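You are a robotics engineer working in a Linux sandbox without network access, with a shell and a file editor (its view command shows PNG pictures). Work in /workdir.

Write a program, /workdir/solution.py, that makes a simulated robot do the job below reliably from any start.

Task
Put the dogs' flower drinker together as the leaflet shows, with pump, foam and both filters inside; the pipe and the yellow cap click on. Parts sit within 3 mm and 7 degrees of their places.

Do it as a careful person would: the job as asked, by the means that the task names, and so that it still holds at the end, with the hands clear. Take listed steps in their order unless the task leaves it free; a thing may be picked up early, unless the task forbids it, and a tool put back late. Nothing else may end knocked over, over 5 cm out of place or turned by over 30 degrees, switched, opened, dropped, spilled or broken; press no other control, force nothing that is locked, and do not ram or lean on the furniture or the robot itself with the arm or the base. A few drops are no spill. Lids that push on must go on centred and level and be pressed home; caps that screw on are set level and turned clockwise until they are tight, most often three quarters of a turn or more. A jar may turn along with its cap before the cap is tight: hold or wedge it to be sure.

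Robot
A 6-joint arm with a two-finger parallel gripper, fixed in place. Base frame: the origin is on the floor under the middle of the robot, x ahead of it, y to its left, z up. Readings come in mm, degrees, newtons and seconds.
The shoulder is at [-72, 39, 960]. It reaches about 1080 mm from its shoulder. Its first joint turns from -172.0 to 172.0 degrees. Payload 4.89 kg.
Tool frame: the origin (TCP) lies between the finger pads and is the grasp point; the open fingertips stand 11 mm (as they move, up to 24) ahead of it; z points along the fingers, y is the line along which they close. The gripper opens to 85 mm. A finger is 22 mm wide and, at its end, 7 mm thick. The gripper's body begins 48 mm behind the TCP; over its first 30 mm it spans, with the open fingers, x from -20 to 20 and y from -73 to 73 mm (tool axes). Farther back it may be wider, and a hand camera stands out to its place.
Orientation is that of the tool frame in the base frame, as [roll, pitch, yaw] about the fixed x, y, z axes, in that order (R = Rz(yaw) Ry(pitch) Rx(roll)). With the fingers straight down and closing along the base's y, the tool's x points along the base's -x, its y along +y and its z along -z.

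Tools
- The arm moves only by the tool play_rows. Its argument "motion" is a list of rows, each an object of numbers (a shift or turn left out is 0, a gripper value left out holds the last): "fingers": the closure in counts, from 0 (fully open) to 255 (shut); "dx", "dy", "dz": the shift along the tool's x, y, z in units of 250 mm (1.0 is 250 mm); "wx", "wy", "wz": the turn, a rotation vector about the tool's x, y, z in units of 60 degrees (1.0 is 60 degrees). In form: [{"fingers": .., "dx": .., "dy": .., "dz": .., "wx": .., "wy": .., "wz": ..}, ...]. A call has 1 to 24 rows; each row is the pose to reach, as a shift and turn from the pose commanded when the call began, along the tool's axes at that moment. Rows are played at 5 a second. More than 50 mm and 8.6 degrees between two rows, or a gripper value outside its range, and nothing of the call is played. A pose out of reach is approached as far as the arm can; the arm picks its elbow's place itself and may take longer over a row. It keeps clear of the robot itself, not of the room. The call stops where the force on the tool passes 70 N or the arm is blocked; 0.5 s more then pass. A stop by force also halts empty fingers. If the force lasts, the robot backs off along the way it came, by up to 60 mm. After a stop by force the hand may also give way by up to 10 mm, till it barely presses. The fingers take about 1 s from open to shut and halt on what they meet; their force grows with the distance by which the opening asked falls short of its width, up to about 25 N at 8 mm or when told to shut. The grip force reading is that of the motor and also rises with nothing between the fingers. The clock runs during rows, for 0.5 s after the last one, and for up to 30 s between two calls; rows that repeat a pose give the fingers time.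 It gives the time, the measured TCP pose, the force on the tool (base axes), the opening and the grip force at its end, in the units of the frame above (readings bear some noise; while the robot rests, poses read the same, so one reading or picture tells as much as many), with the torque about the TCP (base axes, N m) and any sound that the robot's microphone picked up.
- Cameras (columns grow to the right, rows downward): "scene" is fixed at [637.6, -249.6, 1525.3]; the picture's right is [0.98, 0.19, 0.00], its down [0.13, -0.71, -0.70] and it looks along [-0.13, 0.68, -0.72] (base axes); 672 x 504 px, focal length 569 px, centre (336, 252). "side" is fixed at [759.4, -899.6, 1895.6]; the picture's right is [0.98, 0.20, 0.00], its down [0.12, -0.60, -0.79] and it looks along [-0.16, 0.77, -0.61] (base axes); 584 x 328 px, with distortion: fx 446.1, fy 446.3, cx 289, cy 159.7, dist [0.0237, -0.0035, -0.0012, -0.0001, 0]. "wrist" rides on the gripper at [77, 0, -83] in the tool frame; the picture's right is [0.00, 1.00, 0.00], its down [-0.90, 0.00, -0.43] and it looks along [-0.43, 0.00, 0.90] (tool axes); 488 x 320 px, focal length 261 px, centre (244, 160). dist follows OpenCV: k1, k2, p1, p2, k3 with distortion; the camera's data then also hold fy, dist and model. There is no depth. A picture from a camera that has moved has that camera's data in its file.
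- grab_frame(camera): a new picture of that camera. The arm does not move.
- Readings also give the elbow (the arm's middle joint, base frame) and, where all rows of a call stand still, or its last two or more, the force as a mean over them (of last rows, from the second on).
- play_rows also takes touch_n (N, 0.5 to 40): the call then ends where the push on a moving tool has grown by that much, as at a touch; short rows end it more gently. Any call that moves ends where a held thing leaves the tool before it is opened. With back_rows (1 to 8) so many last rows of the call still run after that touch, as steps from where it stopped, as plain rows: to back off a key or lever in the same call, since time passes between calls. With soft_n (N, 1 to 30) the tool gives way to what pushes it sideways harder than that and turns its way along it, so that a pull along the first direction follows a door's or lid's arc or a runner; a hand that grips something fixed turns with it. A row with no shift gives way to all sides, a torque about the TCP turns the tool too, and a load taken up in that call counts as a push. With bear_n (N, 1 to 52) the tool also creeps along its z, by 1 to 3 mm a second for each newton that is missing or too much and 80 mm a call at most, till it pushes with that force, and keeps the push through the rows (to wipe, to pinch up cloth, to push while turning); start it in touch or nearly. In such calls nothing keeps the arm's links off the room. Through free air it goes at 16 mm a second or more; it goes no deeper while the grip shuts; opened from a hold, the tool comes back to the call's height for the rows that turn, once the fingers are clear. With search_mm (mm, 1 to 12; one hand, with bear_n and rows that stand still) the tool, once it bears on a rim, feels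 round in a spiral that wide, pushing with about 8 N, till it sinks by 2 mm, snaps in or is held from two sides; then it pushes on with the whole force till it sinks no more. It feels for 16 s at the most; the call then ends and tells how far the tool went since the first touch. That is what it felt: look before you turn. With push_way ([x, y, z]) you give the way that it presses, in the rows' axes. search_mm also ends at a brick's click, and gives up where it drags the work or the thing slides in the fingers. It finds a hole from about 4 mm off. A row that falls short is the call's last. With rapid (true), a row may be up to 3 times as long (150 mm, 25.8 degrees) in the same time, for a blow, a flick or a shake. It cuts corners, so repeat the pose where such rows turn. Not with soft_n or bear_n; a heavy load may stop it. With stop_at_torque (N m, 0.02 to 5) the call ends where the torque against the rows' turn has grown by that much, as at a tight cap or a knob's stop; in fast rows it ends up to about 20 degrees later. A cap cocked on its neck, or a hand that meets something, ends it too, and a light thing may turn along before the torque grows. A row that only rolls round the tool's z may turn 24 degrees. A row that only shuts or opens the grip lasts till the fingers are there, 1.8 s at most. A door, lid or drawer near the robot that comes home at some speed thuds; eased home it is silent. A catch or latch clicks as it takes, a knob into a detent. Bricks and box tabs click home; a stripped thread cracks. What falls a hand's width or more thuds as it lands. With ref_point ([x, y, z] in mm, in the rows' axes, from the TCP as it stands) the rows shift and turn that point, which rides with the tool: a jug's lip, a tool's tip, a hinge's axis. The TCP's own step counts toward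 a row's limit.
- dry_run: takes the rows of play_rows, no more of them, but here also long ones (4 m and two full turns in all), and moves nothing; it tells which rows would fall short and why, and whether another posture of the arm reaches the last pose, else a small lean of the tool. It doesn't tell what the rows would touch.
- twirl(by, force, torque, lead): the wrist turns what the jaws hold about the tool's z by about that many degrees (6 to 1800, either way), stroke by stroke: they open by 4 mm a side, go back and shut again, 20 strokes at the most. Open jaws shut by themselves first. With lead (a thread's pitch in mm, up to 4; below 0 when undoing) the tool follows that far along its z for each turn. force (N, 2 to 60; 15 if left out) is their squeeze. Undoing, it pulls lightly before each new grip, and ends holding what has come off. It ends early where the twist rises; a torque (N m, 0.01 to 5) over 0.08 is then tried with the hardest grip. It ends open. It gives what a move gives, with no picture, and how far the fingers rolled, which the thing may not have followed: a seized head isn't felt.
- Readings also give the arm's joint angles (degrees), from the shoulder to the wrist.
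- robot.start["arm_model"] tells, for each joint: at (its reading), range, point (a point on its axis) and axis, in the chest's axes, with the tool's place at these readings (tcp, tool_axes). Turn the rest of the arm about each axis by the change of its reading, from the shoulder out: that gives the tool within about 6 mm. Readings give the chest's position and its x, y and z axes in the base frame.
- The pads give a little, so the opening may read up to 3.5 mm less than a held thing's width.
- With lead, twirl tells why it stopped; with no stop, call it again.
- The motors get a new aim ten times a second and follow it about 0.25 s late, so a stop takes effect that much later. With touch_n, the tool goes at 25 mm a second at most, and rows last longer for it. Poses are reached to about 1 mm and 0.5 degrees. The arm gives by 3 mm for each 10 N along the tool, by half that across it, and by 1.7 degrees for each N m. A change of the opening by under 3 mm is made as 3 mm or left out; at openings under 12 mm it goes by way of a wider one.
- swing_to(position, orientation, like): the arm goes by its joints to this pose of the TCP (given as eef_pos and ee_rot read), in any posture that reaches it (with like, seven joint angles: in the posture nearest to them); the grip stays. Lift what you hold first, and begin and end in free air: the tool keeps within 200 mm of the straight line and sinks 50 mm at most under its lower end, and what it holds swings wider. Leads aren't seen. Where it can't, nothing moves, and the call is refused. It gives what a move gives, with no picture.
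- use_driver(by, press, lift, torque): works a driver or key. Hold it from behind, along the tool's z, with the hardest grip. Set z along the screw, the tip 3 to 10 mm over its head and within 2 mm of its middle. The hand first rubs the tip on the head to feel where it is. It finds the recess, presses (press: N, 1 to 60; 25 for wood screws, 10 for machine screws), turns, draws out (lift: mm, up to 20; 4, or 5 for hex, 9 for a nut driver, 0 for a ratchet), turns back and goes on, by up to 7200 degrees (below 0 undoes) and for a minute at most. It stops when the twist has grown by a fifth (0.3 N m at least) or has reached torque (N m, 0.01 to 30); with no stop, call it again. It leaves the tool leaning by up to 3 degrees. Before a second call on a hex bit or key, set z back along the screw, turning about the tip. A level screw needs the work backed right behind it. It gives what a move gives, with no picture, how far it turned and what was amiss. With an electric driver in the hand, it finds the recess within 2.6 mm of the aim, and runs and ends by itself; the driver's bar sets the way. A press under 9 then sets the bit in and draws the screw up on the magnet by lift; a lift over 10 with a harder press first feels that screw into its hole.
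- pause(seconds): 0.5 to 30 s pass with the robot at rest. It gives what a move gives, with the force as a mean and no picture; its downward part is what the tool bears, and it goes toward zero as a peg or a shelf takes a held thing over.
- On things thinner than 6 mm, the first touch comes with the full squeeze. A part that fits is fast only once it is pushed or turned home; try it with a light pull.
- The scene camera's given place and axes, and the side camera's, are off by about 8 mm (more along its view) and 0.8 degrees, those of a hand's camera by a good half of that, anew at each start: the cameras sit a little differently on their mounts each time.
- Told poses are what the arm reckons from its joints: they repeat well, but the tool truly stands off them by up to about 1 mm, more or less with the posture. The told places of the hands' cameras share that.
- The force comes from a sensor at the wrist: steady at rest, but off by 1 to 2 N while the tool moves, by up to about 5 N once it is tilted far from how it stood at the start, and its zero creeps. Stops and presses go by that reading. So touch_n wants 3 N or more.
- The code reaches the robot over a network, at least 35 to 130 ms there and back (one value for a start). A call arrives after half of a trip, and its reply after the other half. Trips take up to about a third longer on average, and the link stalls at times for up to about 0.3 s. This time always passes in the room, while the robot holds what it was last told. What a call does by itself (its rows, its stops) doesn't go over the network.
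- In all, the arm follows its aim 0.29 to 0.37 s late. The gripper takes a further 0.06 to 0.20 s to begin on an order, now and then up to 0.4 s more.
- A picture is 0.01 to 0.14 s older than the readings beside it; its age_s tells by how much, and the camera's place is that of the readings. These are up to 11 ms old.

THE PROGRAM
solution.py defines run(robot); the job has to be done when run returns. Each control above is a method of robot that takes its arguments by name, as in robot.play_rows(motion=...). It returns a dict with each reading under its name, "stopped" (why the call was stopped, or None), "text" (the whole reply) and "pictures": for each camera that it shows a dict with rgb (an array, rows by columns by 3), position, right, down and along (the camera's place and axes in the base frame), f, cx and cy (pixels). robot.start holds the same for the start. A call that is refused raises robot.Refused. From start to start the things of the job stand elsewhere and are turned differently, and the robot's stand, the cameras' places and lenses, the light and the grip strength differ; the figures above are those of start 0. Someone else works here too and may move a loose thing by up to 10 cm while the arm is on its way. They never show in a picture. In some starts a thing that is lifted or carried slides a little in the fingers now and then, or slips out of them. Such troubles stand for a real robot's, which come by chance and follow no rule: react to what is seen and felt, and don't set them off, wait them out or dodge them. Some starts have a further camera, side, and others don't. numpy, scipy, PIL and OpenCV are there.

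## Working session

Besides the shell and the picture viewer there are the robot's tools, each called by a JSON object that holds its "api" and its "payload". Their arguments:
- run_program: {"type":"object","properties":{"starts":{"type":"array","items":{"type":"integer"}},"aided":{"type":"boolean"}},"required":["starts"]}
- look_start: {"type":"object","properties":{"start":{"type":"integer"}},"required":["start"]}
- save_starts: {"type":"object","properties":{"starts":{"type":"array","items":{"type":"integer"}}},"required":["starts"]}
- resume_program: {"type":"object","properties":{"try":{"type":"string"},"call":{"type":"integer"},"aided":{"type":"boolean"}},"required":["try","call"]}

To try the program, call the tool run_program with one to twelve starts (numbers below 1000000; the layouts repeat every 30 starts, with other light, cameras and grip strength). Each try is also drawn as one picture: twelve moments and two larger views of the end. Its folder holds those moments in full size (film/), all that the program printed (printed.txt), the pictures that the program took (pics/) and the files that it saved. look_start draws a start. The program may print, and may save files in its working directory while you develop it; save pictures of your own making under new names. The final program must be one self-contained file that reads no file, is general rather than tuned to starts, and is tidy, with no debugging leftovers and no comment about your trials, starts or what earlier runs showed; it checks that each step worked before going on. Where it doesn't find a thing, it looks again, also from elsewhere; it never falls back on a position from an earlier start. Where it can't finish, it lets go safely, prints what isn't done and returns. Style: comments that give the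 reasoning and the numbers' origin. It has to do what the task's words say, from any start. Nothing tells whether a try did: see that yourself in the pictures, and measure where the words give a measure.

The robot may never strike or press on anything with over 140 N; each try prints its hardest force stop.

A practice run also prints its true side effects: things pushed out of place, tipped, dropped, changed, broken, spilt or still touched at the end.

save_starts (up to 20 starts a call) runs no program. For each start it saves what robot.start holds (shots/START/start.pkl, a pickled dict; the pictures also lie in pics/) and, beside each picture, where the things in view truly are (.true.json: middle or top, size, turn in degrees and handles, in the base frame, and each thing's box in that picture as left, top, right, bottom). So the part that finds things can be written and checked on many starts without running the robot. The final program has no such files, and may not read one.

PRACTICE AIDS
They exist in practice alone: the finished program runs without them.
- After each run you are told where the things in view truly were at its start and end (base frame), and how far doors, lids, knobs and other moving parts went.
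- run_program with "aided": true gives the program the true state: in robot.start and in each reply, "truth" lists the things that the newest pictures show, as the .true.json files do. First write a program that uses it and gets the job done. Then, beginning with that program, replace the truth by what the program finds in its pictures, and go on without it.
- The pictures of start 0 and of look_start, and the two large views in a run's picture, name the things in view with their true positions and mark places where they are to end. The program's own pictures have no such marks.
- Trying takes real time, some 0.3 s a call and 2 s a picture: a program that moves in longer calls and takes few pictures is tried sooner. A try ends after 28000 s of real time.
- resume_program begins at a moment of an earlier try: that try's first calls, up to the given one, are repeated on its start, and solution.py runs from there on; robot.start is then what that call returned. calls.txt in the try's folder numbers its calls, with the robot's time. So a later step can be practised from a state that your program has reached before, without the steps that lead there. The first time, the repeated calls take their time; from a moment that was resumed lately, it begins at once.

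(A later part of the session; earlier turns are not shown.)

```bash
cd /workdir; cat src/70_fitter.py
```

```text
# ------------------------------------------------------------------------------------------------
# Taking and fitting parts
# ------------------------------------------------------------------------------------------------

class Grasp:
    """A way to hold a part: the tool's pose in the part's frame, with the fingertips' middle at `tips`."""

    def __init__(self, tips, heading, lean, width, cost=0.0, frame=np.eye(4), play=5.0):
        self.width, self.cost = width, cost
        self.gape = width + 2 * play        # the opening when the fingers come down or let go
        self.T = frame @ hand(tips, heading, lean) @ pose((0, 0, -tip_ahead(width)))


def pipe_grasps():
    """Given for the pipe as it lies, with x along it; `roll` goes round it, for one that leans or stands."""
    grasps = []
    for roll in range(0, 360, 20):
        frame, cost = pose(yaw=roll) @ pose(pitch=-90), abs(wrap(roll)) / 2
        # A hand that leans by 45 degrees over the lying pipe leans the other way when the pipe stands.
        # The pads' lowest corners, 11 mm off their middle, come 5.5 mm under the pipe's axis.
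        grasps += [Grasp((along, 0, 11 * np.sin(np.radians(lean)) - 5.5), 0, -lean, 14,
                         cost + abs(lean - 45) / 3 + abs(along - 48) / 3, frame)
                   for lean in (45, 37, 53) for along in (48, 40, 56)]
        # These only serve to move it: by the tube, or by the collar where a wall is close.
        holds = ((36, 5, 14, 10), (56, 4.5, 14, 15), (6, 7, 20.8, 15), (66, 4.5, 14, 25),
                 (6, 1.5, 20.8, 30), (-1, 1.5, 20.8, 35), (13, 1.5, 20.8, 35))
        grasps += [Grasp((along, 0, -depth), heading, lean, width, cost + more + abs(lean - 3), frame, 3.5)
                   for heading in (0, 180) for lean in (3, -15, 20, -35, 40) for along, depth, width, more in holds
                   if cost < 25]
        # Where it lies along a high wall, the collar can still be pinched end to end, over the tube.
        grasps += [Grasp((6, aside, 6.5), heading, lean, 12, 80 + abs(aside) + abs(lean), frame, 3.5)
                   for heading in (90, 270) for lean in (0, 10, -10) for aside in (0, 4, -4) if roll == 0]
    return grasps


def top_grasps(shape):
    """From above and as deep as can be, since parts slide by some 5 mm. The hand leans, grips higher
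    or grips off the middle only where it is short of reach or room."""
    around, block_sides = range(0, 360, 15), (0, -9, 9)
    # Headings with their width and cost; heights of the fingertips over the part's underside; offsets.
    ways, lows, offsets = {
        PUMP: ([((0, 180), 36, 0), ((90, 270), 48, 30)], (12.5, 20), block_sides),
        FOAM: ([((0, 180), 36, 0), ((90, 270), 40, 30)], (12.5, 18), block_sides),
        FILTER: ([((0, 180), 50, 0), ((90, 270), 40, 20)], (4, 6, 8.5), block_sides),
        PAN: ([(around, 32, 0)], (22,), (0,)),
        DECK: ([(around, 44, 0)], (7,), (0,)),
        RING: ([(np.arange(22.5, 360, 45), 57, 0)], (2.5,), (0,)),
        CAP: ([(around, 23.2, 0)], (3,), (0,))}[shape]
    return [Grasp(aside * towards(heading) + (0, 0, low + 11 * abs(np.sin(np.radians(lean)))), heading, lean, width,
                  cost + 4 * (low - lows[0]) + 3 * abs(aside) + abs(lean) + 6 * (5 - play), play=play)
            for headings, width, cost in ways for heading in headings for low in lows for aside in offsets
            for lean in (0, 10, -10, 20, -20) for play in (5, 2.5)]


def turning_grasps(shape):
    """From all round a closing axis, for a part that has fallen over: at a slant, they turn it by a quarter."""
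    # Heading and width. The frame stands for the part; rolled, it gives a grip on its top and underside.
    upright = pose(shape.middle)
    rolled = pose(shape.middle - (10 * (shape is PUMP), 0, 0), roll=90)     # beside the pump's outlet
    axes = {PUMP: [(0, 36, upright), (90, 48, upright), (0, 30, rolled)],
            FOAM: [(0, 36, upright), (90, 40, upright), (0, 30, rolled)],
            FILTER: [(0, 50, upright), (90, 40, upright), (0, 14, rolled)],
            RING: [(22.5, 57, upright)], CAP: [(0, 23.2, upright)]}
    return [Grasp(apply(hand((0, 0, 0), heading + back, lean), (0, 0, deep)), heading + back, lean, width,
                  40 + abs(wrap(lean, 90)) / 9 + 2 * (9 - deep) + 6 * (5 - play), frame, play)
            for heading, width, frame in axes.get(shape, ()) for back in (0, 180) for deep in (9, 4, 1, -3, -8)
            for lean in (-135, -125, -90, -55, -45, -35, 0, 35, 45, 55, 90, 125, 135, 180) for play in (5, 2.5)
            if lean or frame is rolled]


class Hold:
    """A part in the fingers."""

    def __init__(self, part, grasp, T):
        self.part, self.grasp = part, grasp
        self.T = T              # its pose in the tool frame
        self.origin = part.T    # where it was taken from

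    @property
    def points(self):
        return apply(self.T, self.part.shape.points[::2])


# How a part may shift between the pads, in the tool's axes; a round one may also roll.
SLID = np.array([6, 1, 6, 1, 8, 1])
ROLLED = np.array([6, 1, 6, 1, 8, 5])
SLID_ACROSS = np.array([6, 1, 1, 1, 8, 1])      # the pipe's shaded flanks would make it seem farther off
UNMOVED = np.array([1, 1, 0.5, 0.3, 0.3, 0.3])
# From how high over its seat a part may be let go. A filter ends flush, so the fingers cannot follow it down.
FALL = {FILTER: 12, RING: 4, CAP: 4}
# The pump's outlet is 10 mm high and its chamfer catches the pipe from 1.3 mm off. The camera tells the
# pipe's place to 5 mm along its view and to 2.5 mm across: this is a honeycomb of hops over that oval.
OUTLET = 10.0
HOPS = sorted(((1.5 * (i + j % 2 / 2), 1.3 * j, 0) for i in range(-4, 4) for j in range(-2, 3)),
              key=lambda hop: np.hypot(hop[0], 2 * hop[1]))[:23]


class Fitter:
    def __init__(self, arm, bench):
        self.arm, self.bench, self.hold = arm, bench, None
        self.grasps = {shape: pipe_grasps() if shape is PIPE else top_grasps(shape) + turning_grasps(shape)
                       for shape in (part.shape for part in bench.parts[1:])}

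    # ---- Planning ----

    def room(self, T, grasp, solids):
        """The room round the hand at a pose and on its way down. The body, sampled coarsely, wants 8 mm more."""
        fingers = np.vstack([finger_points(grasp.width), finger_points(grasp.gape)])
        filled = solids + placed_solids([slab(90, 65, 0, RIM, 16)], self.bench.basin)   # only fingers go into the basin
        return min(min(clearance(apply(at, fingers), solids, 5), clearance(apply(at, BODY), filled, 13) - 8)
                   for at in (T, backed_off(T, 15), backed_off(T, 45)))

    def awkward(self, T):
        """The camera is best on the robot's side of the hand; opposite, the last joint's range ends."""
        return (wrap(bearing(-T[:3, 0]) - self.arm.kinematics.azimuth(T[:3, 3])) / 60) ** 2

    def stop_for(self, T, grasp, solids, fall=0):
        """How far over a pose, up to `fall`, the hand has to stop; None if it cannot work there."""
        if T[2, 2] > -0.45 or self.room(raised(T, fall), grasp, solids) < 0.2:
            return None
        if not all(self.arm.reaches(raised(T, rise), solids) for rise in (fall, 100)):
            return None
        return next(rise for rise in range(fall + 1) if self.room(raised(T, rise), grasp, solids) >= 0.2)

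    def options(self, part, lying):
        """The grasps that work on a part that lies so, the best first."""
        solids, things = self.bench.obstacles(part), self.bench.things(part)
        ends, tight = [lying] + [self.bench.basin @ part.seat] * (len(part.shape.likes) == 1), []
        for grasp in sorted(self.grasps[part.shape], key=lambda g: g.cost + sum(self.awkward(T @ g.T) for T in ends)):
            if self.stop_for(lying @ grasp.T, grasp, solids) is not None:
                if self.room(lying @ grasp.T, grasp, things) > 2:
                    yield grasp
                else:
                    tight.append(grasp)
        yield from tight

    def seat_for(self, part, grasp):
        """The handiest of the like poses in which a part may sit that suits a grasp, in the basin's frame."""
        basin, solids, fall = self.bench.basin, self.bench.obstacles(part), FALL.get(part.shape, 0)
        seats = [part.seat @ pose(yaw=yaw) for yaw in range(0, 360, part.shape.symmetry or 15)]
        seats.sort(key=lambda seat: self.awkward(basin @ seat @ grasp.T))
        return next((s for s in seats if self.stop_for(basin @ s @ grasp.T, grasp, solids, fall) is not None), None)

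    def direct(self, part, lying):
        """The best grasp that works both where the part lies and at its seat, or None."""
        return next((g for g in self.options(part, lying) if self.seat_for(part, g) is not None), None)

    def free_places(self, part, rest, grasp, near):
        """Poses in the trays where a part held so can be laid down clear of everything, the nearest first."""
        bench, shape = self.bench, part.shape
        others, solids = bench.things(part) + bench.rims, bench.obstacles(part)
        box = skin(*np.c_[shape.middle - shape.size / 2, shape.middle + shape.size / 2].ravel(), 10)
        spots = [apply(tray, (x, y, TRAY_FLOOR)) for tray in bench.trays
                 for x in range(-90, 91, 30) for y in range(-105, 106, 30)]
        for spot in sorted(spots, key=lambda spot: np.linalg.norm(spot - near)):
            for turn in (140, -140, 110, -110, 70, -70, 30, -30):
                T = pose(spot, self.arm.kinematics.azimuth(spot) + turn) @ rest
                footprint = apply(T, box) * (1, 1, 0) + (0, 0, spot[2] + 3)
                if (clearance(footprint, others) > min(22, 1000 / shape.reach)
                        and self.stop_for(T @ grasp.T, grasp, solids, 4) is not None):
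                    yield T

    def detour(self, part, lying, must_turn=False):
        """A grasp for a part that lies so and a free place for it, where it lies handier; or None."""
        shape = part.shape
        now = rest_number(shape, lying)
        for number, rest in enumerate(shape.rests[:now + (not must_turn)]):
            suited = (g for g in self.options(part, lying) if (rest @ g.T)[2, 2] < -0.45)
            for grasp in itertools.islice(suited, 6):
                for T in itertools.islice(self.free_places(part, rest, grasp, lying[:3, 3]), 30):
                    # Unless it is turned over now, there has to be a way on from the new place.
                    if 0 < number < now or self.direct(part, T) or self.detour(part, T, must_turn=True):
                        return grasp, T
        return None

    # ---- Handling ----

    def take(self, part, grasp, pictures):
        """Grips a part that the pictures show."""
        arm, bench, shape = self.arm, self.bench, part.shape
        hover = 45 + shape.size[2] * (shape is not PIPE)
        while clearance(apply(backed_off(part.T @ grasp.T, hover), finger_points(OPEN)), bench.obstacles()) < 20:
            hover += 10
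        arm.travel(backed_off(part.T @ grasp.T, hover), bench.obstacles(), opening=OPEN)
        bench.settle(part, pictures, bench.snap())
        goal = part.T @ grasp.T
        arm.move([backed_off(goal, hover - 8)] * 4, grasp.gape)
        touched = arm.lower(goal, 5)
        if touched and 1.5 < arm.T[2, 3] - goal[2, 3] < 6:      # a finger's back may rest on a tray's rim
            arm.grip(grasp.width + 3)
            touched = arm.lower(goal, 5, 2.5)
        if touched:
            if arm.T[2, 3] > goal[2, 3] + 1.5:
                grasp.cost += 12
                raise Failed(f"the fingers met something at the {shape.name}")
            arm.rise(0.6)
        arm.grip(grasp.width - 10)      # the full squeeze comes 8 mm under a thing's width
        debug("grip", part, None, arm.opening, hand_angles(goal), arm.T[:3, 3] - goal[:3, 3], grasp.cost)
        # On the springy foam the fingers may chatter, which would shake it out.
        steady = shape is not FOAM or arm.steady()
        if not (steady and arm.holds and -(10 if shape in (FOAM, PIPE) else 4) < arm.opening - grasp.width < 2.5):
            grasp.cost += 3 * steady
            arm.grip(grasp.gape)
            raise Failed(f"the fingers got no good hold of the {shape.name}")
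        self.hold = Hold(part, grasp, inverse(arm.T) @ part.T)
        part.T, part.clicked = None, False

    def carry(self, goal):
        """Lifts the held part, straight up at first, and takes it to a pose."""
        arm, hold = self.arm, self.hold
        if clearance(apply(arm.T, hold.points), self.bench.obstacles()) < 10:
            arm.rise(25)
        arm.travel(goal @ inverse(hold.T), self.bench.obstacles(), hold.points)
        self.assure_hold()

    def assure_hold(self):
        if not self.arm.holds:
            raise Failed(f"the {self.hold.part.shape.name} has slipped out")

    def inspect(self, picture):
        """Brings the held part's pose in the fingers up to date."""
        hold, tool = self.hold, self.arm.T
        shape, pads = hold.part.shape, tool @ pose((0, 0, 15))
        spread = {PAN: ROLLED, DECK: ROLLED, RING: ROLLED, PIPE: SLID_ACROSS}.get(shape, SLID)
        if shape is FOAM:
            shape = foam(self.arm.opening)
        # The part is close to the camera, so a small slide takes its edges far: start from many.
        turns = [(0, 0, yaw) for yaw in (-12, -6, 6, 12)] if spread is ROLLED else [(0, -7, 0), (0, 7, 0)]
        slides = [from_twist(np.r_[x, 0, z, turn])
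                  for x in (0, -3, 3) for z in (0, 3, 6) for turn in [(0, 0, 0)] + turns]
        before = inverse(pads) @ tool @ hold.T
        found = [fit(shape, pads @ before, [picture], spread, (), (4, 3, 2, 1.5), pads, T=pads @ slide @ before)
                 for slide in slides]
        firm = fit(shape, pads @ before, [picture], UNMOVED, (), (4, 3, 2, 1.5), pads)

        def credit(sighting):
            """One picture tells depth poorly, so a slide has to earn its belief; upward it is unlikely."""
            slide = to_twist(inverse(pads) @ sighting.T @ inverse(before))
            doubt = np.hypot(slide[0], slide[2]) / 30 + max(0, -slide[2]) / 30 + np.linalg.norm(slide[3:]) / 60
            return sighting.support + sighting.colour / 3 - doubt + 0.04 * (sighting is firm)

        best = max([firm, *found], key=credit)
        debug("held slid", hold.part, best, to_twist(inverse(pads) @ best.T @ inverse(before)), "firm %.2f" % firm.support)
        if best.support < 0.45 or best.colour < 0.5:
            raise Failed(f"the {shape.name} does not lie in the fingers as it should")
        hold.T = inverse(tool) @ best.T

    def release(self, height):
        self.arm.grip(self.hold.grasp.gape)
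        self.hold.part.trace, self.hold = self.arm.T[:3, 3], None
        self.arm.rise(height)

    def lay_down(self, place):
        arm, hold = self.arm, self.hold
        self.carry(raised(place, 25))
        arm.lower(raised(place @ inverse(hold.T), -4), 3)
        hold.part.T = place
        self.release(45)

    def feel_home(self, goal):
        """Lowers the held part to its goal. The fits have some 0.4 mm of play, so it may have to feel its way.

        Feeling drags the light basin along, so it is tried only twice at any one height."""
        arm, below, stuck_at, widths = self.arm, raised(goal, -7), np.inf, []
        while True:
            touched = arm.lower(below, 6)
            debug("down", self.hold.part, None, to_twist(inverse(goal) @ arm.T), arm.lift, arm.heard, bool(touched))
            self.assure_hold()
            if arm.T[2, 3] < goal[2, 3] + 3:
                return bool(touched) or "snap" in arm.heard
            if arm.T[2, 3] < stuck_at - 2:
                stuck_at, widths = arm.T[2, 3], [2, 3.5]
            if not widths:
                return False
            arm.press(9, 1, search_mm=widths.pop(0))
            below = raised(arm.aim, below[2, 3] - arm.aim[2, 3])

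    def hop_home(self, goal):
        """Lowers the pipe onto the pump's outlet. Dragged, it would tip in the fingers, so it hops until it sinks."""
        arm, axes = self.arm, pose(yaw=bearing(goal[:3, 2]))
        missed_at = goal[2, 3] + OUTLET
        for number, hop in enumerate(HOPS):
            over = shifted(goal, apply(axes, hop))
            if number:
                arm.move([raised(T, missed_at + 3 - T[2, 3]) for T in (arm.aim, over, over)])
            touched = arm.lower(raised(over, -7), 6, 2.5 if number else 5)
            debug("down", self.hold.part, None, to_twist(inverse(goal) @ arm.T), arm.lift, arm.heard, bool(touched))
            self.assure_hold()
            if arm.T[2, 3] < missed_at - 5:
                return bool(touched) or "snap" in arm.heard
            missed_at = arm.T[2, 3]
        return False

    def put(self, seat):
        """Carries the held part to its seat, sets it in and lets go."""
        arm, bench, hold = self.arm, self.bench, self.hold
        part, shape = hold.part, hold.part.shape
        hover = bench.summit() + 20 - (bench.basin @ seat)[2, 3]
        for _ in range(2):
            self.carry(raised(bench.basin @ seat, hover))
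            picture = bench.snap()
            self.inspect(picture)
            if not bench.follow([picture], placed_solids(shape.solids, arm.T @ hold.T)):
                break
            goal = bench.basin @ seat @ inverse(hold.T)
            fall = self.stop_for(goal, hold.grasp, bench.obstacles(), FALL.get(shape, 0) + 2)
            if fall is None:
                raise Failed(f"the {shape.name} has slid too far in the fingers")
            arm.move(arm.line(arm.aim, raised(goal, hover - 8)))
            arm.heard = ""
            if (self.hop_home if shape is PIPE else self.feel_home)(raised(goal, fall)):
                if part.clicks and "snap" not in arm.heard:
                    arm.lower(raised(arm.aim, -9), 20)
                    debug("push", part, None, to_twist(inverse(goal) @ arm.T), arm.lift, arm.heard)
                part.clicked = part.clicks and "snap" in arm.heard
                return self.release(hover)
        self.recover()
        bench.refind_drinker()      # it may have been moved
        raise Failed(f"the {shape.name} did not go home")

    def click(self, part):
        """Presses a part on from above with the shut fingers, where it slid in their grip before it clicked."""
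        arm, solids = self.arm, self.bench.obstacles()
        top = apply(part.T, (0, 0, part.shape.size[2]))
        heading = arm.kinematics.azimuth(top)
        goal = hand(top + (0, 0, tip_ahead(0)), heading)
        arm.travel(raised(goal, 25), solids, opening=0)
        arm.heard = ""
        arm.lower(raised(goal, -6), 5)
        for force in (22, 33):      # push fits take up to 30 N
            if "snap" not in arm.heard and arm.T[2, 3] > goal[2, 3] - 5:
                arm.press(force, 2)
                debug("click", part, None, to_twist(inverse(goal) @ arm.T), arm.lift, arm.heard)
        part.clicked = "snap" in arm.heard
        arm.rise(30)

    def straighten(self, part, pictures):
        """Turns a part that sits on the pipe into line, where it is."""
        grasp = next(self.options(part, part.T), None)
        if grasp is None:
            raise Failed(f"the {part.shape.name} cannot be reached")
        self.take(part, grasp, pictures)
        arm, hold = self.arm, self.hold
        turn = bearing((inverse(hold.origin) @ aligned(part.shape, self.bench.basin, hold.origin))[:3, 0])
        arm.play(arm.line(arm.aim, hold.origin @ pose(yaw=turn) @ inverse(hold.T)))
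        self.release(45)

    def drag(self, part):
        """Draws a part that no grasp fits out into the open, with the shut fingers on its top."""
        arm, solids, points = self.arm, self.bench.obstacles(part), apply(part.T, part.shape.points)
        top = np.r_[apply(part.T, part.shape.middle)[:2], points[:, 2].max()]
        pokes = [Grasp(top, heading, lean, 0, abs(lean), play=0)
                 for heading in range(0, 360, 15) for lean in (0, 10, -10, 20, -20)]
        pokes.sort(key=lambda poke: poke.cost + self.awkward(poke.T))
        ways = [length * self.bench.basin[:3, :3] @ towards(a) for length in (25, 15) for a in range(0, 360, 30)]
        # The outline is lifted for these tests, so that the floor does not count as a wall.
        ways = (way for way in sorted(ways, key=lambda way: -clearance(points + way + (0, 0, 25), solids))
                if clearance(points + way + (0, 0, 3), solids) > 0 and any(self.options(part, shifted(part.T, way))))
        for way, poke in ((way, poke) for way in ways for poke in pokes):
            if all(self.stop_for(T, poke, solids) is not None for T in (poke.T, shifted(poke.T, way))):
                debug("drag", part, None, way, hand_angles(poke.T))
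                arm.travel(backed_off(poke.T, 25), self.bench.obstacles(), opening=0)
                arm.lower(backed_off(poke.T, -12), 3, 2.5)
                pressed = raised(arm.aim, -1.5)     # the arm's give makes that some 4 N
                arm.play([pressed] + arm.line(pressed, shifted(pressed, way), 4), touch_n=15)
                part.T = shifted(part.T, way)
                return arm.rise(30)
        raise Failed(f"no grasp works where the {part.shape.name} lies")

    def shift(self, part, pictures):
        """Lays a part handier. Where loose neighbours hem it in, the nearest that can be taken makes way."""
        plan = self.detour(part, part.T)
        if plan is None:
            distance = {other: clearance(apply(part.T, part.shape.points), self.bench.solids([other]), 60)
                        for other in self.bench.others(part)}
            near = itertools.takewhile(lambda p: distance[p] < 60 and not p.fitted, sorted(distance, key=distance.get))
            neighbour = next((other for other in near if self.detour(other, other.T)), None)
            if neighbour is None:
                return self.drag(part)
            part, pictures = neighbour, self.bench.locate(neighbour)
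            plan = self.detour(part, part.T)
        if plan:
            self.take(part, plan[0], pictures)
            self.lay_down(plan[1])

    def recover(self):
        """Leaves the hand empty and clear, whatever went wrong."""
        arm, bench, hold = self.arm, self.bench, self.hold
        if hold and arm.holds:
            shape, place = hold.part.shape, hold.origin
            if np.linalg.norm((place - bench.basin)[:2, 3]) < 110:      # not back into the drinker
                rest = shape.rests[rest_number(shape, place)]
                place = next(self.free_places(hold.part, rest, hold.grasp, place[:3, 3]), place)
            return self.lay_down(place)
        if hold:        # the arm stops as soon as a part falls
            self.release(0)
        if clearance(apply(arm.T, finger_points(round(arm.opening))), bench.obstacles()) < 25:
            arm.rise(40)

    def attempt(self, part):
        """Brings a part one step nearer to being fitted."""
        bench, shape = self.bench, part.shape
        pictures = bench.locate(part)
        off, turned = bench.misfit(part)
        if turned and not off and shape in (DECK, RING):
            self.straighten(part, pictures)
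        elif off or turned:
            grasp = self.direct(part, part.T)
            if grasp is None:
                return self.shift(part, pictures)
            seat = self.seat_for(part, grasp)
            self.take(part, grasp, pictures)
            self.put(seat)
        seated = bench.check(part, bench.seat_views(part))
        if seated and part.clicks and not part.clicked:
            self.click(part)
            seated = part.clicked and bench.check(part, bench.seat_views(part))
        if not seated:
            raise Failed(f"the {shape.name} does not sit right")
        part.fitted = True

    def install(self, part):
        troubled = False
        for _ in range(12):
            try:
                if troubled:
                    self.recover()
                troubled = False
                self.attempt(part)
            except Missing:
                raise
            except Failed as failure:
                print(f"Trying again: {failure}.")
                troubled = True
            if part.fitted:
                return
        raise Failed(f"the {part.shape.name} could not be fitted")

    def review(self):
        """Deck and daisy turn freely on the pipe, so the work on top of them may have turned them."""
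        bench = self.bench
        for part in (p for p in bench.parts if p.shape in (DECK, RING)):
            for _ in range(4):
                pictures = bench.seat_views(part)
                part.fitted = bench.check(part, pictures)
                if part.fitted:
                    break
                off, turned = bench.misfit(part)
                if turned and not off:
                    self.straighten(part, pictures)
            else:
                raise Failed(f"the {part.shape.name} does not sit right any more")

    def let_go(self):
        """Sets down what is held and draws the hand back, as far as that can be done."""
        for _ in range(2):
            with contextlib.suppress(Failed):
                self.recover()


def run(robot):
    # In the leaflet's order, each with its seat: along the basin's length, and over the table.
    parts = [Part(BASIN), Part(FOAM, FOAM_X, FLOOR), Part(PUMP, PUMP_X, FLOOR), Part(PIPE, 0, 38), Part(PAN, 0, 54),
             Part(FILTER, -FILTER_X, POCKET_FLOOR), Part(FILTER, FILTER_X, POCKET_FLOOR), Part(DECK, 0, 74),
             Part(RING, 0, 96), Part(CAP, 0, 110)]
    arm = Arm(robot)
    bench = Bench(robot, arm, parts)
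    fitter = Fitter(arm, bench)
    try:
        bench.take_bearings()
        bench.survey()
        for part in parts[1:]:
            fitter.install(part)
        fitter.review()
        print("The drinker is put together.")
    except Failed as failure:
        fitter.let_go()
        print(f"Giving up: {failure}. Not fitted: {', '.join(p.shape.name for p in parts if not p.fitted)}.")
```

```bash
cd /workdir; cat src/60_bench.py
```

```text
# ------------------------------------------------------------------------------------------------
# The bench: what stands where, and how the robot finds that out
# ------------------------------------------------------------------------------------------------

POCKETED = (FOAM, PUMP, FILTER)     # all other parts are centred by the pipe
SURE, LIKELY = 0.7, 0.56            # merits: shadows and corners may reach the lower, and half hidden parts no more


class Part:
    def __init__(self, shape, x=0.0, z=0.0):
        self.shape, self.seat = shape, pose((x, 0, z))      # its place in the basin's frame
        self.fitted = shape is BASIN
        self.clicks, self.clicked = shape in (PIPE, CAP), False
        self.T = None           # where it lies before it is fitted, if that is known
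        self.trace = None       # where to look for it first


def normal(shape, T):
    """Of all the poses that look like T, the one nearest to one of the shape's rests."""
    poses = T @ shape.likes
    return poses[(poses[:, 2, :3] @ np.array(shape.rests)[:, 2, :3].T).max(1).argmax()]


def rest_number(shape, T):
    return int(np.argmax([T[2, :3] @ rest[2, :3] for rest in shape.rests]))


def levelled(shape, T, height):
    """The nearest pose in which a part rests on a level floor at that height."""
    rest = shape.rests[rest_number(shape, T)]
    turn = T[:3, :3] @ rest[:3, :3].T
    yaw = np.degrees(np.arctan2(turn[1, 0] - turn[0, 1], turn[0, 0] + turn[1, 1]))
    return pose((*apply(T, shape.middle)[:2], height), yaw) @ rest


def askew(shape):
    """Poses of a part that leans on something, close enough together for a fit to bridge."""
    if shape is PIPE:
        return [shape.grounded(pose(pitch=pitch)) for pitch in (30, 50, 72, 112, 132, 152)]
    return [shape.grounded(pose(pitch=pitch, roll=roll) @ rest) for rest in shape.rests
            for pitch, roll in ((20, 0), (-20, 0), (0, 20), (0, -20))]


class Bench:
    def __init__(self, robot, arm, parts):
        self.robot, self.arm, self.parts = robot, arm, parts
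        self.cameras = {name: Camera() for name in robot.start["pictures"]}
        self.table = 740.0      # a table's usual height, until it is measured
        self.basin = self.centre = None
        self.trays, self.rims, self.fixtures = [], [], []

    def place_of(self, part):
        return self.basin @ part.seat if part.fitted and self.basin is not None else part.T

    def others(self, part):
        """All parts but one, the basin among them, as far as their places are known."""
        return [other for other in self.parts if other is not part and self.place_of(other) is not None]

    def solids(self, parts):
        return [s for part in parts for s in placed_solids(part.shape.solids, self.place_of(part))]

    def things(self, but=None):
        return self.solids(self.others(but))

    def obstacles(self, but=None):
        return self.things(but) + self.rims + self.fixtures + [solid((0, 0, 1, self.table))]

    def floor(self, point):
        """The height of what lies under a point: the table, a tray's floor, or the drinker's lowest open floor."""
        depth = {BASIN: FLOOR, PAN: POCKET_FLOOR, DECK: DECK_TOP}[self.lid().shape]
        floors = [(T, TRAY.size[:2] / 2, TRAY_FLOOR) for T in self.trays] + [(self.basin, (82, 57), depth)]
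        under = [z for T, halves, z in floors if (abs(apply(inverse(T), point)[:2]) < halves).all()]
        return self.table + max(under, default=0)

    def summit(self):
        """The height of the drinker as far as it is built."""
        return self.table + max(p.seat[2, 3] + p.shape.size[2] for p in self.parts if p.fitted)

    def snap(self, name="wrist"):
        fingers = placed_solids(finger_solids(self.arm.opening), self.arm.T) if name == "wrist" else ()
        return Picture(self.robot.grab_frame(camera=name)["pictures"][name], self.cameras[name], fingers)

    def view(self, point, distance, turn=0.0, lean=-22.0):
        """A hand picture of a point, from the pose nearest to the wanted one that is in reach and free.

        The camera is tilted by 25 degrees, so it looks about straight down at the usual lean."""
        heading, solids = self.arm.kinematics.azimuth(point) + turn, self.obstacles()
        body = np.vstack([finger_points(OPEN), BODY])
        changes = itertools.product((0, 30, 60, 120), (0, -30, 30, -60, 60, -turn), (0, 8, -8, 16, -16, 26, 38, 50))
        for farther, aside, more in sorted(changes, key=lambda c: c[0] + abs(c[1]) / 2 + 2 * abs(c[2])):
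            T = hand((0, 0, 0), heading + aside, lean + more)
            T = shifted(T, point - apply(T, LENS + (distance + farther) * SIGHT))
            if clearance(apply(T, body), solids) > 25 and all(self.arm.reaches(raised(T, h), solids) for h in (0, 20)):
                self.arm.travel(T, solids, opening=OPEN)
                return self.snap()
        raise Failed("no view of that place is in reach")

    # ---- The basin ----

    def balance(self, picture):
        """Sets a camera's colours more exactly, by the table top round the basin."""
        ring = apply(self.basin, oblong(115, 90, 0, spacing=20)[:, :3])
        pixels = picture.project(ring[~hidden(ring, picture.place[:3, 3], self.things() + picture.fingers)])
        if picture.inside(pixels).sum() > 8:
            picture.balance(picture.soft[picture.index(pixels[picture.inside(pixels)])])

    def overviews(self):
        """Pictures of the whole table: by the fixed cameras, then by the hand from high up."""
        yield from (self.snap(name) for name in ("scene", "side") if name in self.cameras)
        kinematics = self.arm.kinematics
        for turn in (-40, -70, -10, 20):
            point = kinematics.points[0] + 650 * towards(kinematics.azimuth(kinematics.tool[:3, 3]) + turn)
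            yield self.view(np.r_[point[:2], self.table], 520, lean=-10)

    def find_basin(self):
        """The basin and the leaflet behind it, to about 25 mm."""
        for picture in self.overviews():
            eye, sight = picture.place[:3, 3], picture.place[:3, 2]
            middle = pose(eye + sight * (self.table - eye[2]) / sight[2])
            best = best_of(detect(picture, BASIN, middle, 650, spread=np.array([20, 20, 10, 1, 1, 10])))
            debug("basin", self.parts[0], best)
            if best.merit > 0.6:
                break
        else:
            raise Failed("the basin was not found")
        self.basin = pose(best.T[:3, 3], bearing(best.T[:3, 0]))
        if self.centre is not None:
            return
        self.centre = self.basin[:3, 3]
        azimuth = self.arm.kinematics.azimuth(self.centre)
        behind = pose(self.centre + 260 * towards(azimuth), azimuth)
        best = best_of(detect(picture, LEAFLET, behind, 250, spread=np.array([30, 30, 5, 1, 1, 10]), swing=45))
        debug("leaflet", None, best)
        # Unseen, it is given all the room behind the basin.
        for T in [best.T] if best.support > 0.6 else [behind @ pose((-60, aside, 0)) for aside in (-150, 150)]:
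            self.fixtures += placed_solids(LEAFLET.solids, T)

    def calibrate(self, first_turn):
        """The hand camera's true mount and the basin's true place, from views all round the basin."""
        camera, pictures, matches = self.cameras["wrist"], [], []
        camera.correction = np.eye(4)
        free, tilted = np.array([50, 50, 20, 0.01, 0.01, 20]), np.array([20, 20, 10, 1, 1, 10])
        for turn, lean, distance in ((first_turn, -15, 330), (90, -22, 210), (140, 0, 250), (0, 22, 210),
                                     (-90, -22, 210), (-140, 0, 250)):
            picture = self.view(apply(self.basin, BASIN.middle), distance, turn, lean)
            if pictures:
                best = best_of(detect(picture, BASIN, self.basin, 25, spread=tilted, swing=5, count=4))
            else:
                best = best_of(s for rise in (-16, 0, 16)
                               for s in detect(picture, BASIN, raised(self.basin, rise), 150, spread=tilted, count=4))
            debug("calibrate", self.parts[0], best)
            if best.merit < 0.55:
                raise Failed("the basin is not where it was")
            if not pictures:
                self.basin = pose(best.T[:3, 3], bearing(best.T[:3, 0]))
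                self.balance(picture)
            pictures.append(picture)
            matches.append(match(picture, BASIN, best.T, (), 1.5))
            for scale in (5, 0.5):
                self.basin = adjust(matches, self.basin, self.basin, free, pose(self.basin[:3, 3]), scale, camera)
        self.basin = fit(BASIN, self.basin, pictures, free, reaches=(1.5, 1.5, 1.5), camera=camera).T
        debug("calibrated", self.parts[0], Sighting(self.basin), [round(float(fit(BASIN, self.basin, [p], reaches=()).support), 2) for p in pictures], to_twist(camera.correction))
        if min(fit(BASIN, self.basin, [p], reaches=()).support for p in pictures) < 0.7:
            raise Failed("the views of the basin do not agree")
        self.table = self.basin[2, 3]

    def take_bearings(self):
        for number, turn in enumerate((0, 40, -40, 80, -80)):
            if number % 2 == 0:
                self.find_basin()
            try:
                return self.calibrate(turn)
            except Failed as failure:
                print(f"Looking again: {failure}.")
        raise Failed("the basin's place could not be measured")

    def lid(self):
        """The topmost of basin, pan and deck: its edges show where the drinker stands."""
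        return [p for p in self.parts if p.fitted and p.shape in (BASIN, PAN, DECK)][-1]

    def follow(self, pictures, covers=(), guess=None):
        """Brings the drinker's place up to date; False if the pictures show that it is not there."""
        lid = self.lid()
        place = self.place_of(lid) if guess is None else guess
        solids = [s for p in self.parts if p.fitted and p is not lid
                  for s in placed_solids(p.shape.solids, place @ inverse(lid.seat) @ p.seat)]
        sighting = track(lid.shape, place, pictures, solids + list(covers))
        debug("follow", lid, sighting, to_twist(inverse(self.place_of(lid)) @ sighting.T))
        if sighting.share > 0.3 and sighting.support > 0.55:
            # The deck turns freely on the pipe, so it tells the basin's turn only when all has been moved.
            stayed = lid.shape is DECK and gap(sighting.T, self.place_of(lid))[0] < 5
            self.basin = pose((*sighting.T[:2, 3], self.table), bearing((self.basin if stayed else sighting.T)[:3, 0]))
        # The less of it is in view, the more a patch of glare counts.
        return sighting.support > min(0.55, 2 * sighting.share) or sighting.share < 0.15

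    def refind_drinker(self):
        """Looks for the drinker from farther and farther away, after it has been moved."""
        lid = self.lid()
        for distance, turn in ((300, 0), (420, 0), (420, 90), (420, -90)):
            picture = self.view(self.place_of(lid)[:3, 3], distance, turn, -10)
            best = best_of(detect(picture, lid.shape, self.place_of(lid), 160))
            debug("refind", lid, best)
            if best.merit > 0.55 and self.follow([picture], guess=aligned(lid.shape, best.T, self.place_of(lid))):
                if self.follow([self.view(self.place_of(lid)[:3, 3], 230)]):
                    return
        raise Failed("the drinker was not found again")

    # ---- The loose parts ----

    def plausible(self, part, T, pictures):
        """No thing lies inside another or in the floor, and an upright pump shows its label."""
        shape, slack = part.shape, 3 if len(pictures) > 1 else 7     # one picture tells depth poorly
        edges, middle = apply(T, shape.edges[:, :3]), apply(T, [shape.middle])
        lowest = edges[edges[:, 2].argmin()]
        if lowest[2] < self.floor(lowest) - slack:
            return False
        bored = shape in (PAN, DECK, RING, CAP)     # the pipe goes through their middles
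        firm = self.solids(other for other in self.others(part) if other.fitted) + self.fixtures
        if clearance(edges if bored else np.vstack([edges, middle]), firm) < -4.5:
            return False
        # A loose neighbour may have been knocked aside, so only a deep overlap counts.
        for other in (other for other in self.others(part) if not other.fitted):
            if min(clearance(middle, self.solids([other])),
                   clearance(apply(other.T, [other.shape.middle]), placed_solids(shape.solids, T))) < -1.9:
                return False
        return shape is not PUMP or tilt(T) > 45 or label_contrast(pictures[0], T) > 1.45

    def stands_out(self, part, T, picture):
        """0 to 1: how far a part's colour ends at its outline, and is not just that of its twin."""
        shape = part.shape
        _, pixels, normals, _ = picture.edges_of(shape, T, self.things(part))
        if shape.colour in ("white", "steel") or len(pixels) < 10:      # too much else is grey
            return 1.0
        step = picture.inward(shape, T, pixels, normals)
        twins = self.solids(other for other in self.others(part) if other.shape.colour == shape.colour)
        outline = ~picture.covers(placed_solids(shape.solids, T), pixels - step)
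        inner, outer = pixels + 2 * step, (pixels - 2.5 * step)[outline]
        outer = outer[~picture.covers(twins + picture.fingers, outer)]
        # Shaded steel and white pass for black too, but are lighter than a black part beside them.
        lightest = np.percentile(picture.soft[picture.index(inner)][:, 1], 75)
        spilt = picture.shows(shape.pure_colour, outer) & (picture.soft[picture.index(outer)][:, 1] < 1.3 * lightest)
        return (1 - 0.8 * spilt.sum() / max(len(outer), 10)) * min(1.0, 2.5 * (1 - picture.covers(twins, inner).mean()))

    def sift(self, part, sightings, pictures):
        """The sightings of a part that can be true, the best first. In doubt it has not tumbled."""
        kept = [s for s in sightings if s.merit > 0.3 and self.plausible(part, s.T, pictures)]
        for sighting in kept:
            sighting.merit *= np.mean([self.stands_out(part, sighting.T, picture) for picture in pictures])
            if rest_number(part.shape, normal(part.shape, sighting.T)):
                sighting.merit *= 0.85 if part.shape is PUMP else 0.95
        return sorted(kept, key=lambda s: -s.merit)

    def spot(self, part, picture, place, radius, postures, spread=ROUGH, count=6):
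        """Sightings of a part in these postures, within `radius` of a place and at its height."""
        things = self.things(part)
        found = [s for posture in postures
                 for s in detect(picture, part.shape, shifted(posture, place), radius, things, spread, count=count)]
        return self.sift(part, found, [picture])

    def on_floor(self, point):
        return np.r_[point[:2], self.table + TRAY_FLOOR]

    def beside(self, side):
        """About the middle of the tray to the basin's left (1) or right (-1)."""
        azimuth = self.arm.kinematics.azimuth(self.centre)
        return self.on_floor(self.centre + 300 * towards(azimuth + 90 * side) - 40 * towards(azimuth))

    def survey(self):
        """Looks at the trays on both sides of the basin, and notes all parts that show."""
        views = [(self.view(self.beside(side), 430, -20 * side, -15), self.beside(side)) for side in (-1, 1)]
        for part in sorted(self.parts[1:], key=lambda p: -p.shape.size.prod()):
            best = best_of(s for view in views for s in self.spot(part, *view, 280, part.shape.rests[:1], count=8))
            if best.merit > 0.6:
                part.T = best.T
            debug("survey", part, best)
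        across = self.arm.kinematics.azimuth(self.centre) - 90
        for (picture, place), pegs in zip(views, ([], [PEG])):
            guess = pose((*place[:2], self.table), across)
            best = best_of(detect(picture, TRAY, guess, 180, self.things(), swing=45))
            if best.support < 0.7:
                best = best_of([best, *detect(self.view(place, 540, 0, -10), TRAY, guess, 220, self.things())])
            if best.support > 0.5:
                self.trays.append(best.T)
                self.rims += placed_solids(TRAY.solids[:4] + pegs, best.T)
                self.fixtures += placed_solids(TRAY.solids[4:], best.T)
            debug("tray", None, best)

    def close_view(self, shape, point, turn=0.0, lean=-22.0):
        return self.view(point, 170 + shape.reach / 2, turn, lean)

    def confirm(self, part, picture):
        """The sighting of a part close to where it is thought to lie."""
        found = detect(picture, part.shape, part.T, 10, self.things(part), LEANING, swing=12, count=3)
        return best_of(s for s in found if self.plausible(part, s.T, [picture]))

    def examine(self, part, rough, least=SURE):
        """Finds out how a part lies near a rough pose, from two sides. Returns the pictures, or None."""
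        shape, things = part.shape, self.things(part)
        middle = apply(rough, shape.middle)
        place = np.r_[middle[:2], max(self.floor(middle), apply(rough, shape.points)[:, 2].min())]
        above = self.close_view(shape, middle)
        guesses = self.spot(part, above, place, 45, shape.rests, LOOSE, 3)
        if best_of(guesses).merit < 0.9:
            guesses += self.spot(part, above, place, 45, askew(shape), LOOSE, 3)
        debug("examine above", part, best_of(guesses))
        if best_of(guesses).merit < 0.45:
            return None
        pictures = [above, self.close_view(shape, apply(best_of(guesses).T, shape.middle), 90, 5)]
        # The first picture leaves open how far down its line of sight the part lies.
        found = [fit(shape, raised(s.T, rise), pictures, LOOSE, things, (10, 6, 4, 2.5, 1.5))
                 for s in sorted(guesses, key=lambda s: -s.merit)[:12] for rise in (-14, 0, 14, 28)]
        best = best_of(self.sift(part, found, pictures))
        debug("examine", part, best)
        if best.merit < least:
            return None
        part.T = best.T
        return pictures

    def search(self, part, views, least):
        """Looks for a part round its trace, then all over the table, in each view (turn and distance)."""
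        shape, drinker = part.shape, self.basin[:3, 3]
        places = [self.beside(1), self.beside(-1), self.on_floor(drinker)]
        if part.trace is not None:
            places = [self.on_floor(part.trace)] + sorted(places, key=lambda p: np.linalg.norm(p - part.trace))
        tried = []
        for (turn, distance), place in itertools.product(views, places):
            picture = self.view(place, distance, turn, -10)
            self.refresh_others(part, picture, place)
            found = self.spot(part, picture, place, 300, shape.rests[:1])
            if best_of(found).merit < 0.85:
                found += self.spot(part, picture, place, 300, shape.rests[1:] + askew(shape), LOOSE, 2)
            for height in (20, 50, 74, 102):    # it may lie in the drinker or on it
                if best_of(found).merit < 0.85 and self.table + height < self.summit():
                    level = drinker + (0, 0, height)
                    found += self.spot(part, picture, level, 110, shape.rests + askew(shape), LOOSE, 2)
            for _ in range(2):
                best = best_of(s for s in found if s.merit > 0.85
                               or all(np.linalg.norm(apply(s.T, shape.middle)[:2] - p) > 20 for p in tried))
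                debug("search", part, best)
                if best.merit < 0.45:
                    break
                pictures = self.examine(part, best.T, least)
                if pictures:
                    return pictures
                tried.append(apply(best.T, shape.middle)[:2])
                found.remove(best)
        return None

    def locate(self, part):
        """Finds a loose part and checks on its neighbours. Returns the close pictures that show it."""
        shape, pictures = part.shape, None
        if part.T is not None:
            part.trace = apply(part.T, shape.middle)
            pictures = [self.close_view(shape, part.trace)]
            best = self.confirm(part, pictures[0])
            debug("close", part, best)
            part.T = best.T if best.merit > 0.75 else None
            if part.T is None:
                best = best_of([best, *self.spot(part, pictures[0], self.on_floor(part.trace), 140, shape.rests[:1])])
                pictures = self.examine(part, best.T) if best.merit > 0.45 else None
        if not pictures:
            pictures = (self.search(part, ((0, 380), (70, 300)), SURE)
                        or self.search(part, ((0, 380), (-70, 450), (140, 380)), LIKELY))
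            if not pictures:
                raise Missing(f"the {shape.name} was not found")
            # If it fell, it may have moved the drinker.
            if not self.follow(pictures, placed_solids(shape.solids, part.T)):
                self.refind_drinker()
        part.T, part.trace = normal(shape, part.T), apply(part.T, shape.middle)
        self.refresh_others(part, pictures[0], part.trace)
        return pictures

    def refresh_others(self, part, picture, centre):
        for other in self.parts:
            if other is not part and not other.fitted:
                self.refresh(other, picture, centre)

    def refresh(self, part, picture, centre):
        """Brings a part's place up to date, as far as a picture taken for another part shows it."""
        if part.T is not None:
            seen = fit(part.shape, part.T, [picture], ROUGH, self.things(part), (5, 3, 2, 1.5))
            if seen.merit > 0.6:
                part.T = seen.T
            if seen.support > 0.5 or seen.share < 0.6:
                return
            part.trace = apply(part.T, part.shape.middle)
        best = best_of(self.spot(part, picture, self.on_floor(centre), 150, part.shape.rests[:1]))
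        debug("refresh", part, best)
        part.T = best.T if best.merit > 0.7 else None

    def settle(self, part, earlier, last):
        """Fixes a loose part's pose from close pictures; the last one has the say on where it lies."""
        shape, things = part.shape, self.things(part)
        free = fit(shape, part.T, [*earlier, last], LEANING, things, (4, 3, 2, 1.5))
        flat = levelled(shape, free.T, self.floor(free.T[:3, 3]))
        sighting, rested = (fit(shape, T, [last], LEVEL, things, (4, 3, 2, 1.5)) for T in (free.T, flat))
        if mismatch(shape, flat, free.T) < 2.5 + 0.04 * shape.reach and rested.support > sighting.support - 0.15:
            sighting = rested
        debug("settle", part, sighting, "free %.2f" % free.support, to_twist(inverse(flat) @ free.T), sighting is rested)
        if sighting.support < 0.5 or mismatch(shape, sighting.T, part.T) > 8:
            raise Failed(f"the {shape.name} has moved")
        part.T = aligned(shape, sighting.T, part.T)

    # ---- The fitted parts ----

    def misfit(self, part):
        """Whether a part lies off its seat, and whether it is turned against it."""
        shape, seat = part.shape, self.basin @ part.seat
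        off = to_twist(inverse(seat @ pose(shape.middle)) @ aligned(shape, part.T, seat) @ pose(shape.middle))
        # Parts must sit within 3 mm and 7 degrees, and a picture is good to 1 mm and 2 degrees. The
        # pipe centres pan and deck: if they seem to be aside, the whole drinker has shifted.
        aside, lean = (6, 1.5) if shape in (PAN, DECK) else (2.5, 5)
        high = 4.5 if part.clicks else 2.5      # the click takes the last 2 mm
        if part.clicked:                        # then it is either home or has come off again
            aside, high, lean = 8, 8, 20
        return np.hypot(*off[:2]) > aside or abs(off[2]) > high or np.hypot(*off[3:5]) > lean, abs(off[5]) > 4

    def seat_views(self, part):
        """Pictures of a part's seat: from where the hand is, from straight above and, of a pocket, from its side."""
        part.T = self.basin @ part.seat
        middle = apply(part.T, part.shape.middle)
        pictures = [self.snap(), self.view(middle, 200)]
        if part.shape in POCKETED:
            across = wrap(bearing(self.basin[:3, 1]) - self.arm.kinematics.azimuth(middle), 180)
            pictures.append(self.view(middle, 200, across, 5))
        return pictures

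    def check(self, part, pictures):
        """Whether the pictures show the part in its seat; if not, where they show it is noted."""
        shape = part.shape
        if shape not in (PAN, DECK):
            self.follow(pictures, placed_solids(shape.solids, self.basin @ part.seat))
        seat = self.basin @ part.seat
        things, reaches = self.things(part), (5, 3, 2, 1.5)
        sighting = fit(FLUSH_FILTER if shape is FILTER else shape, seat, pictures, LEANING, things, reaches)
        if shape in POCKETED:
            # With one edge caught on its pocket's rim, a part looks much the same from above.
            caught = [seat @ pose((0, 0, 4.5), 0, *slant) for slant in ((14, 0), (-14, 0), (0, 14), (0, -14))]
            rival = best_of(fit(shape, T, pictures, LOOSE, things, reaches) for T in caught)
            debug("rival", part, rival, to_twist(inverse(seat) @ aligned(shape, rival.T, seat)))
            sighting = rival if rival.support > sighting.support + 0.08 else sighting
        debug("seated", part, sighting, to_twist(inverse(seat) @ aligned(shape, sighting.T, seat)))
        part.T, part.trace = sighting.T, seat[:3, 3]
        return sighting.merit > 0.55 and not any(self.misfit(part))
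```

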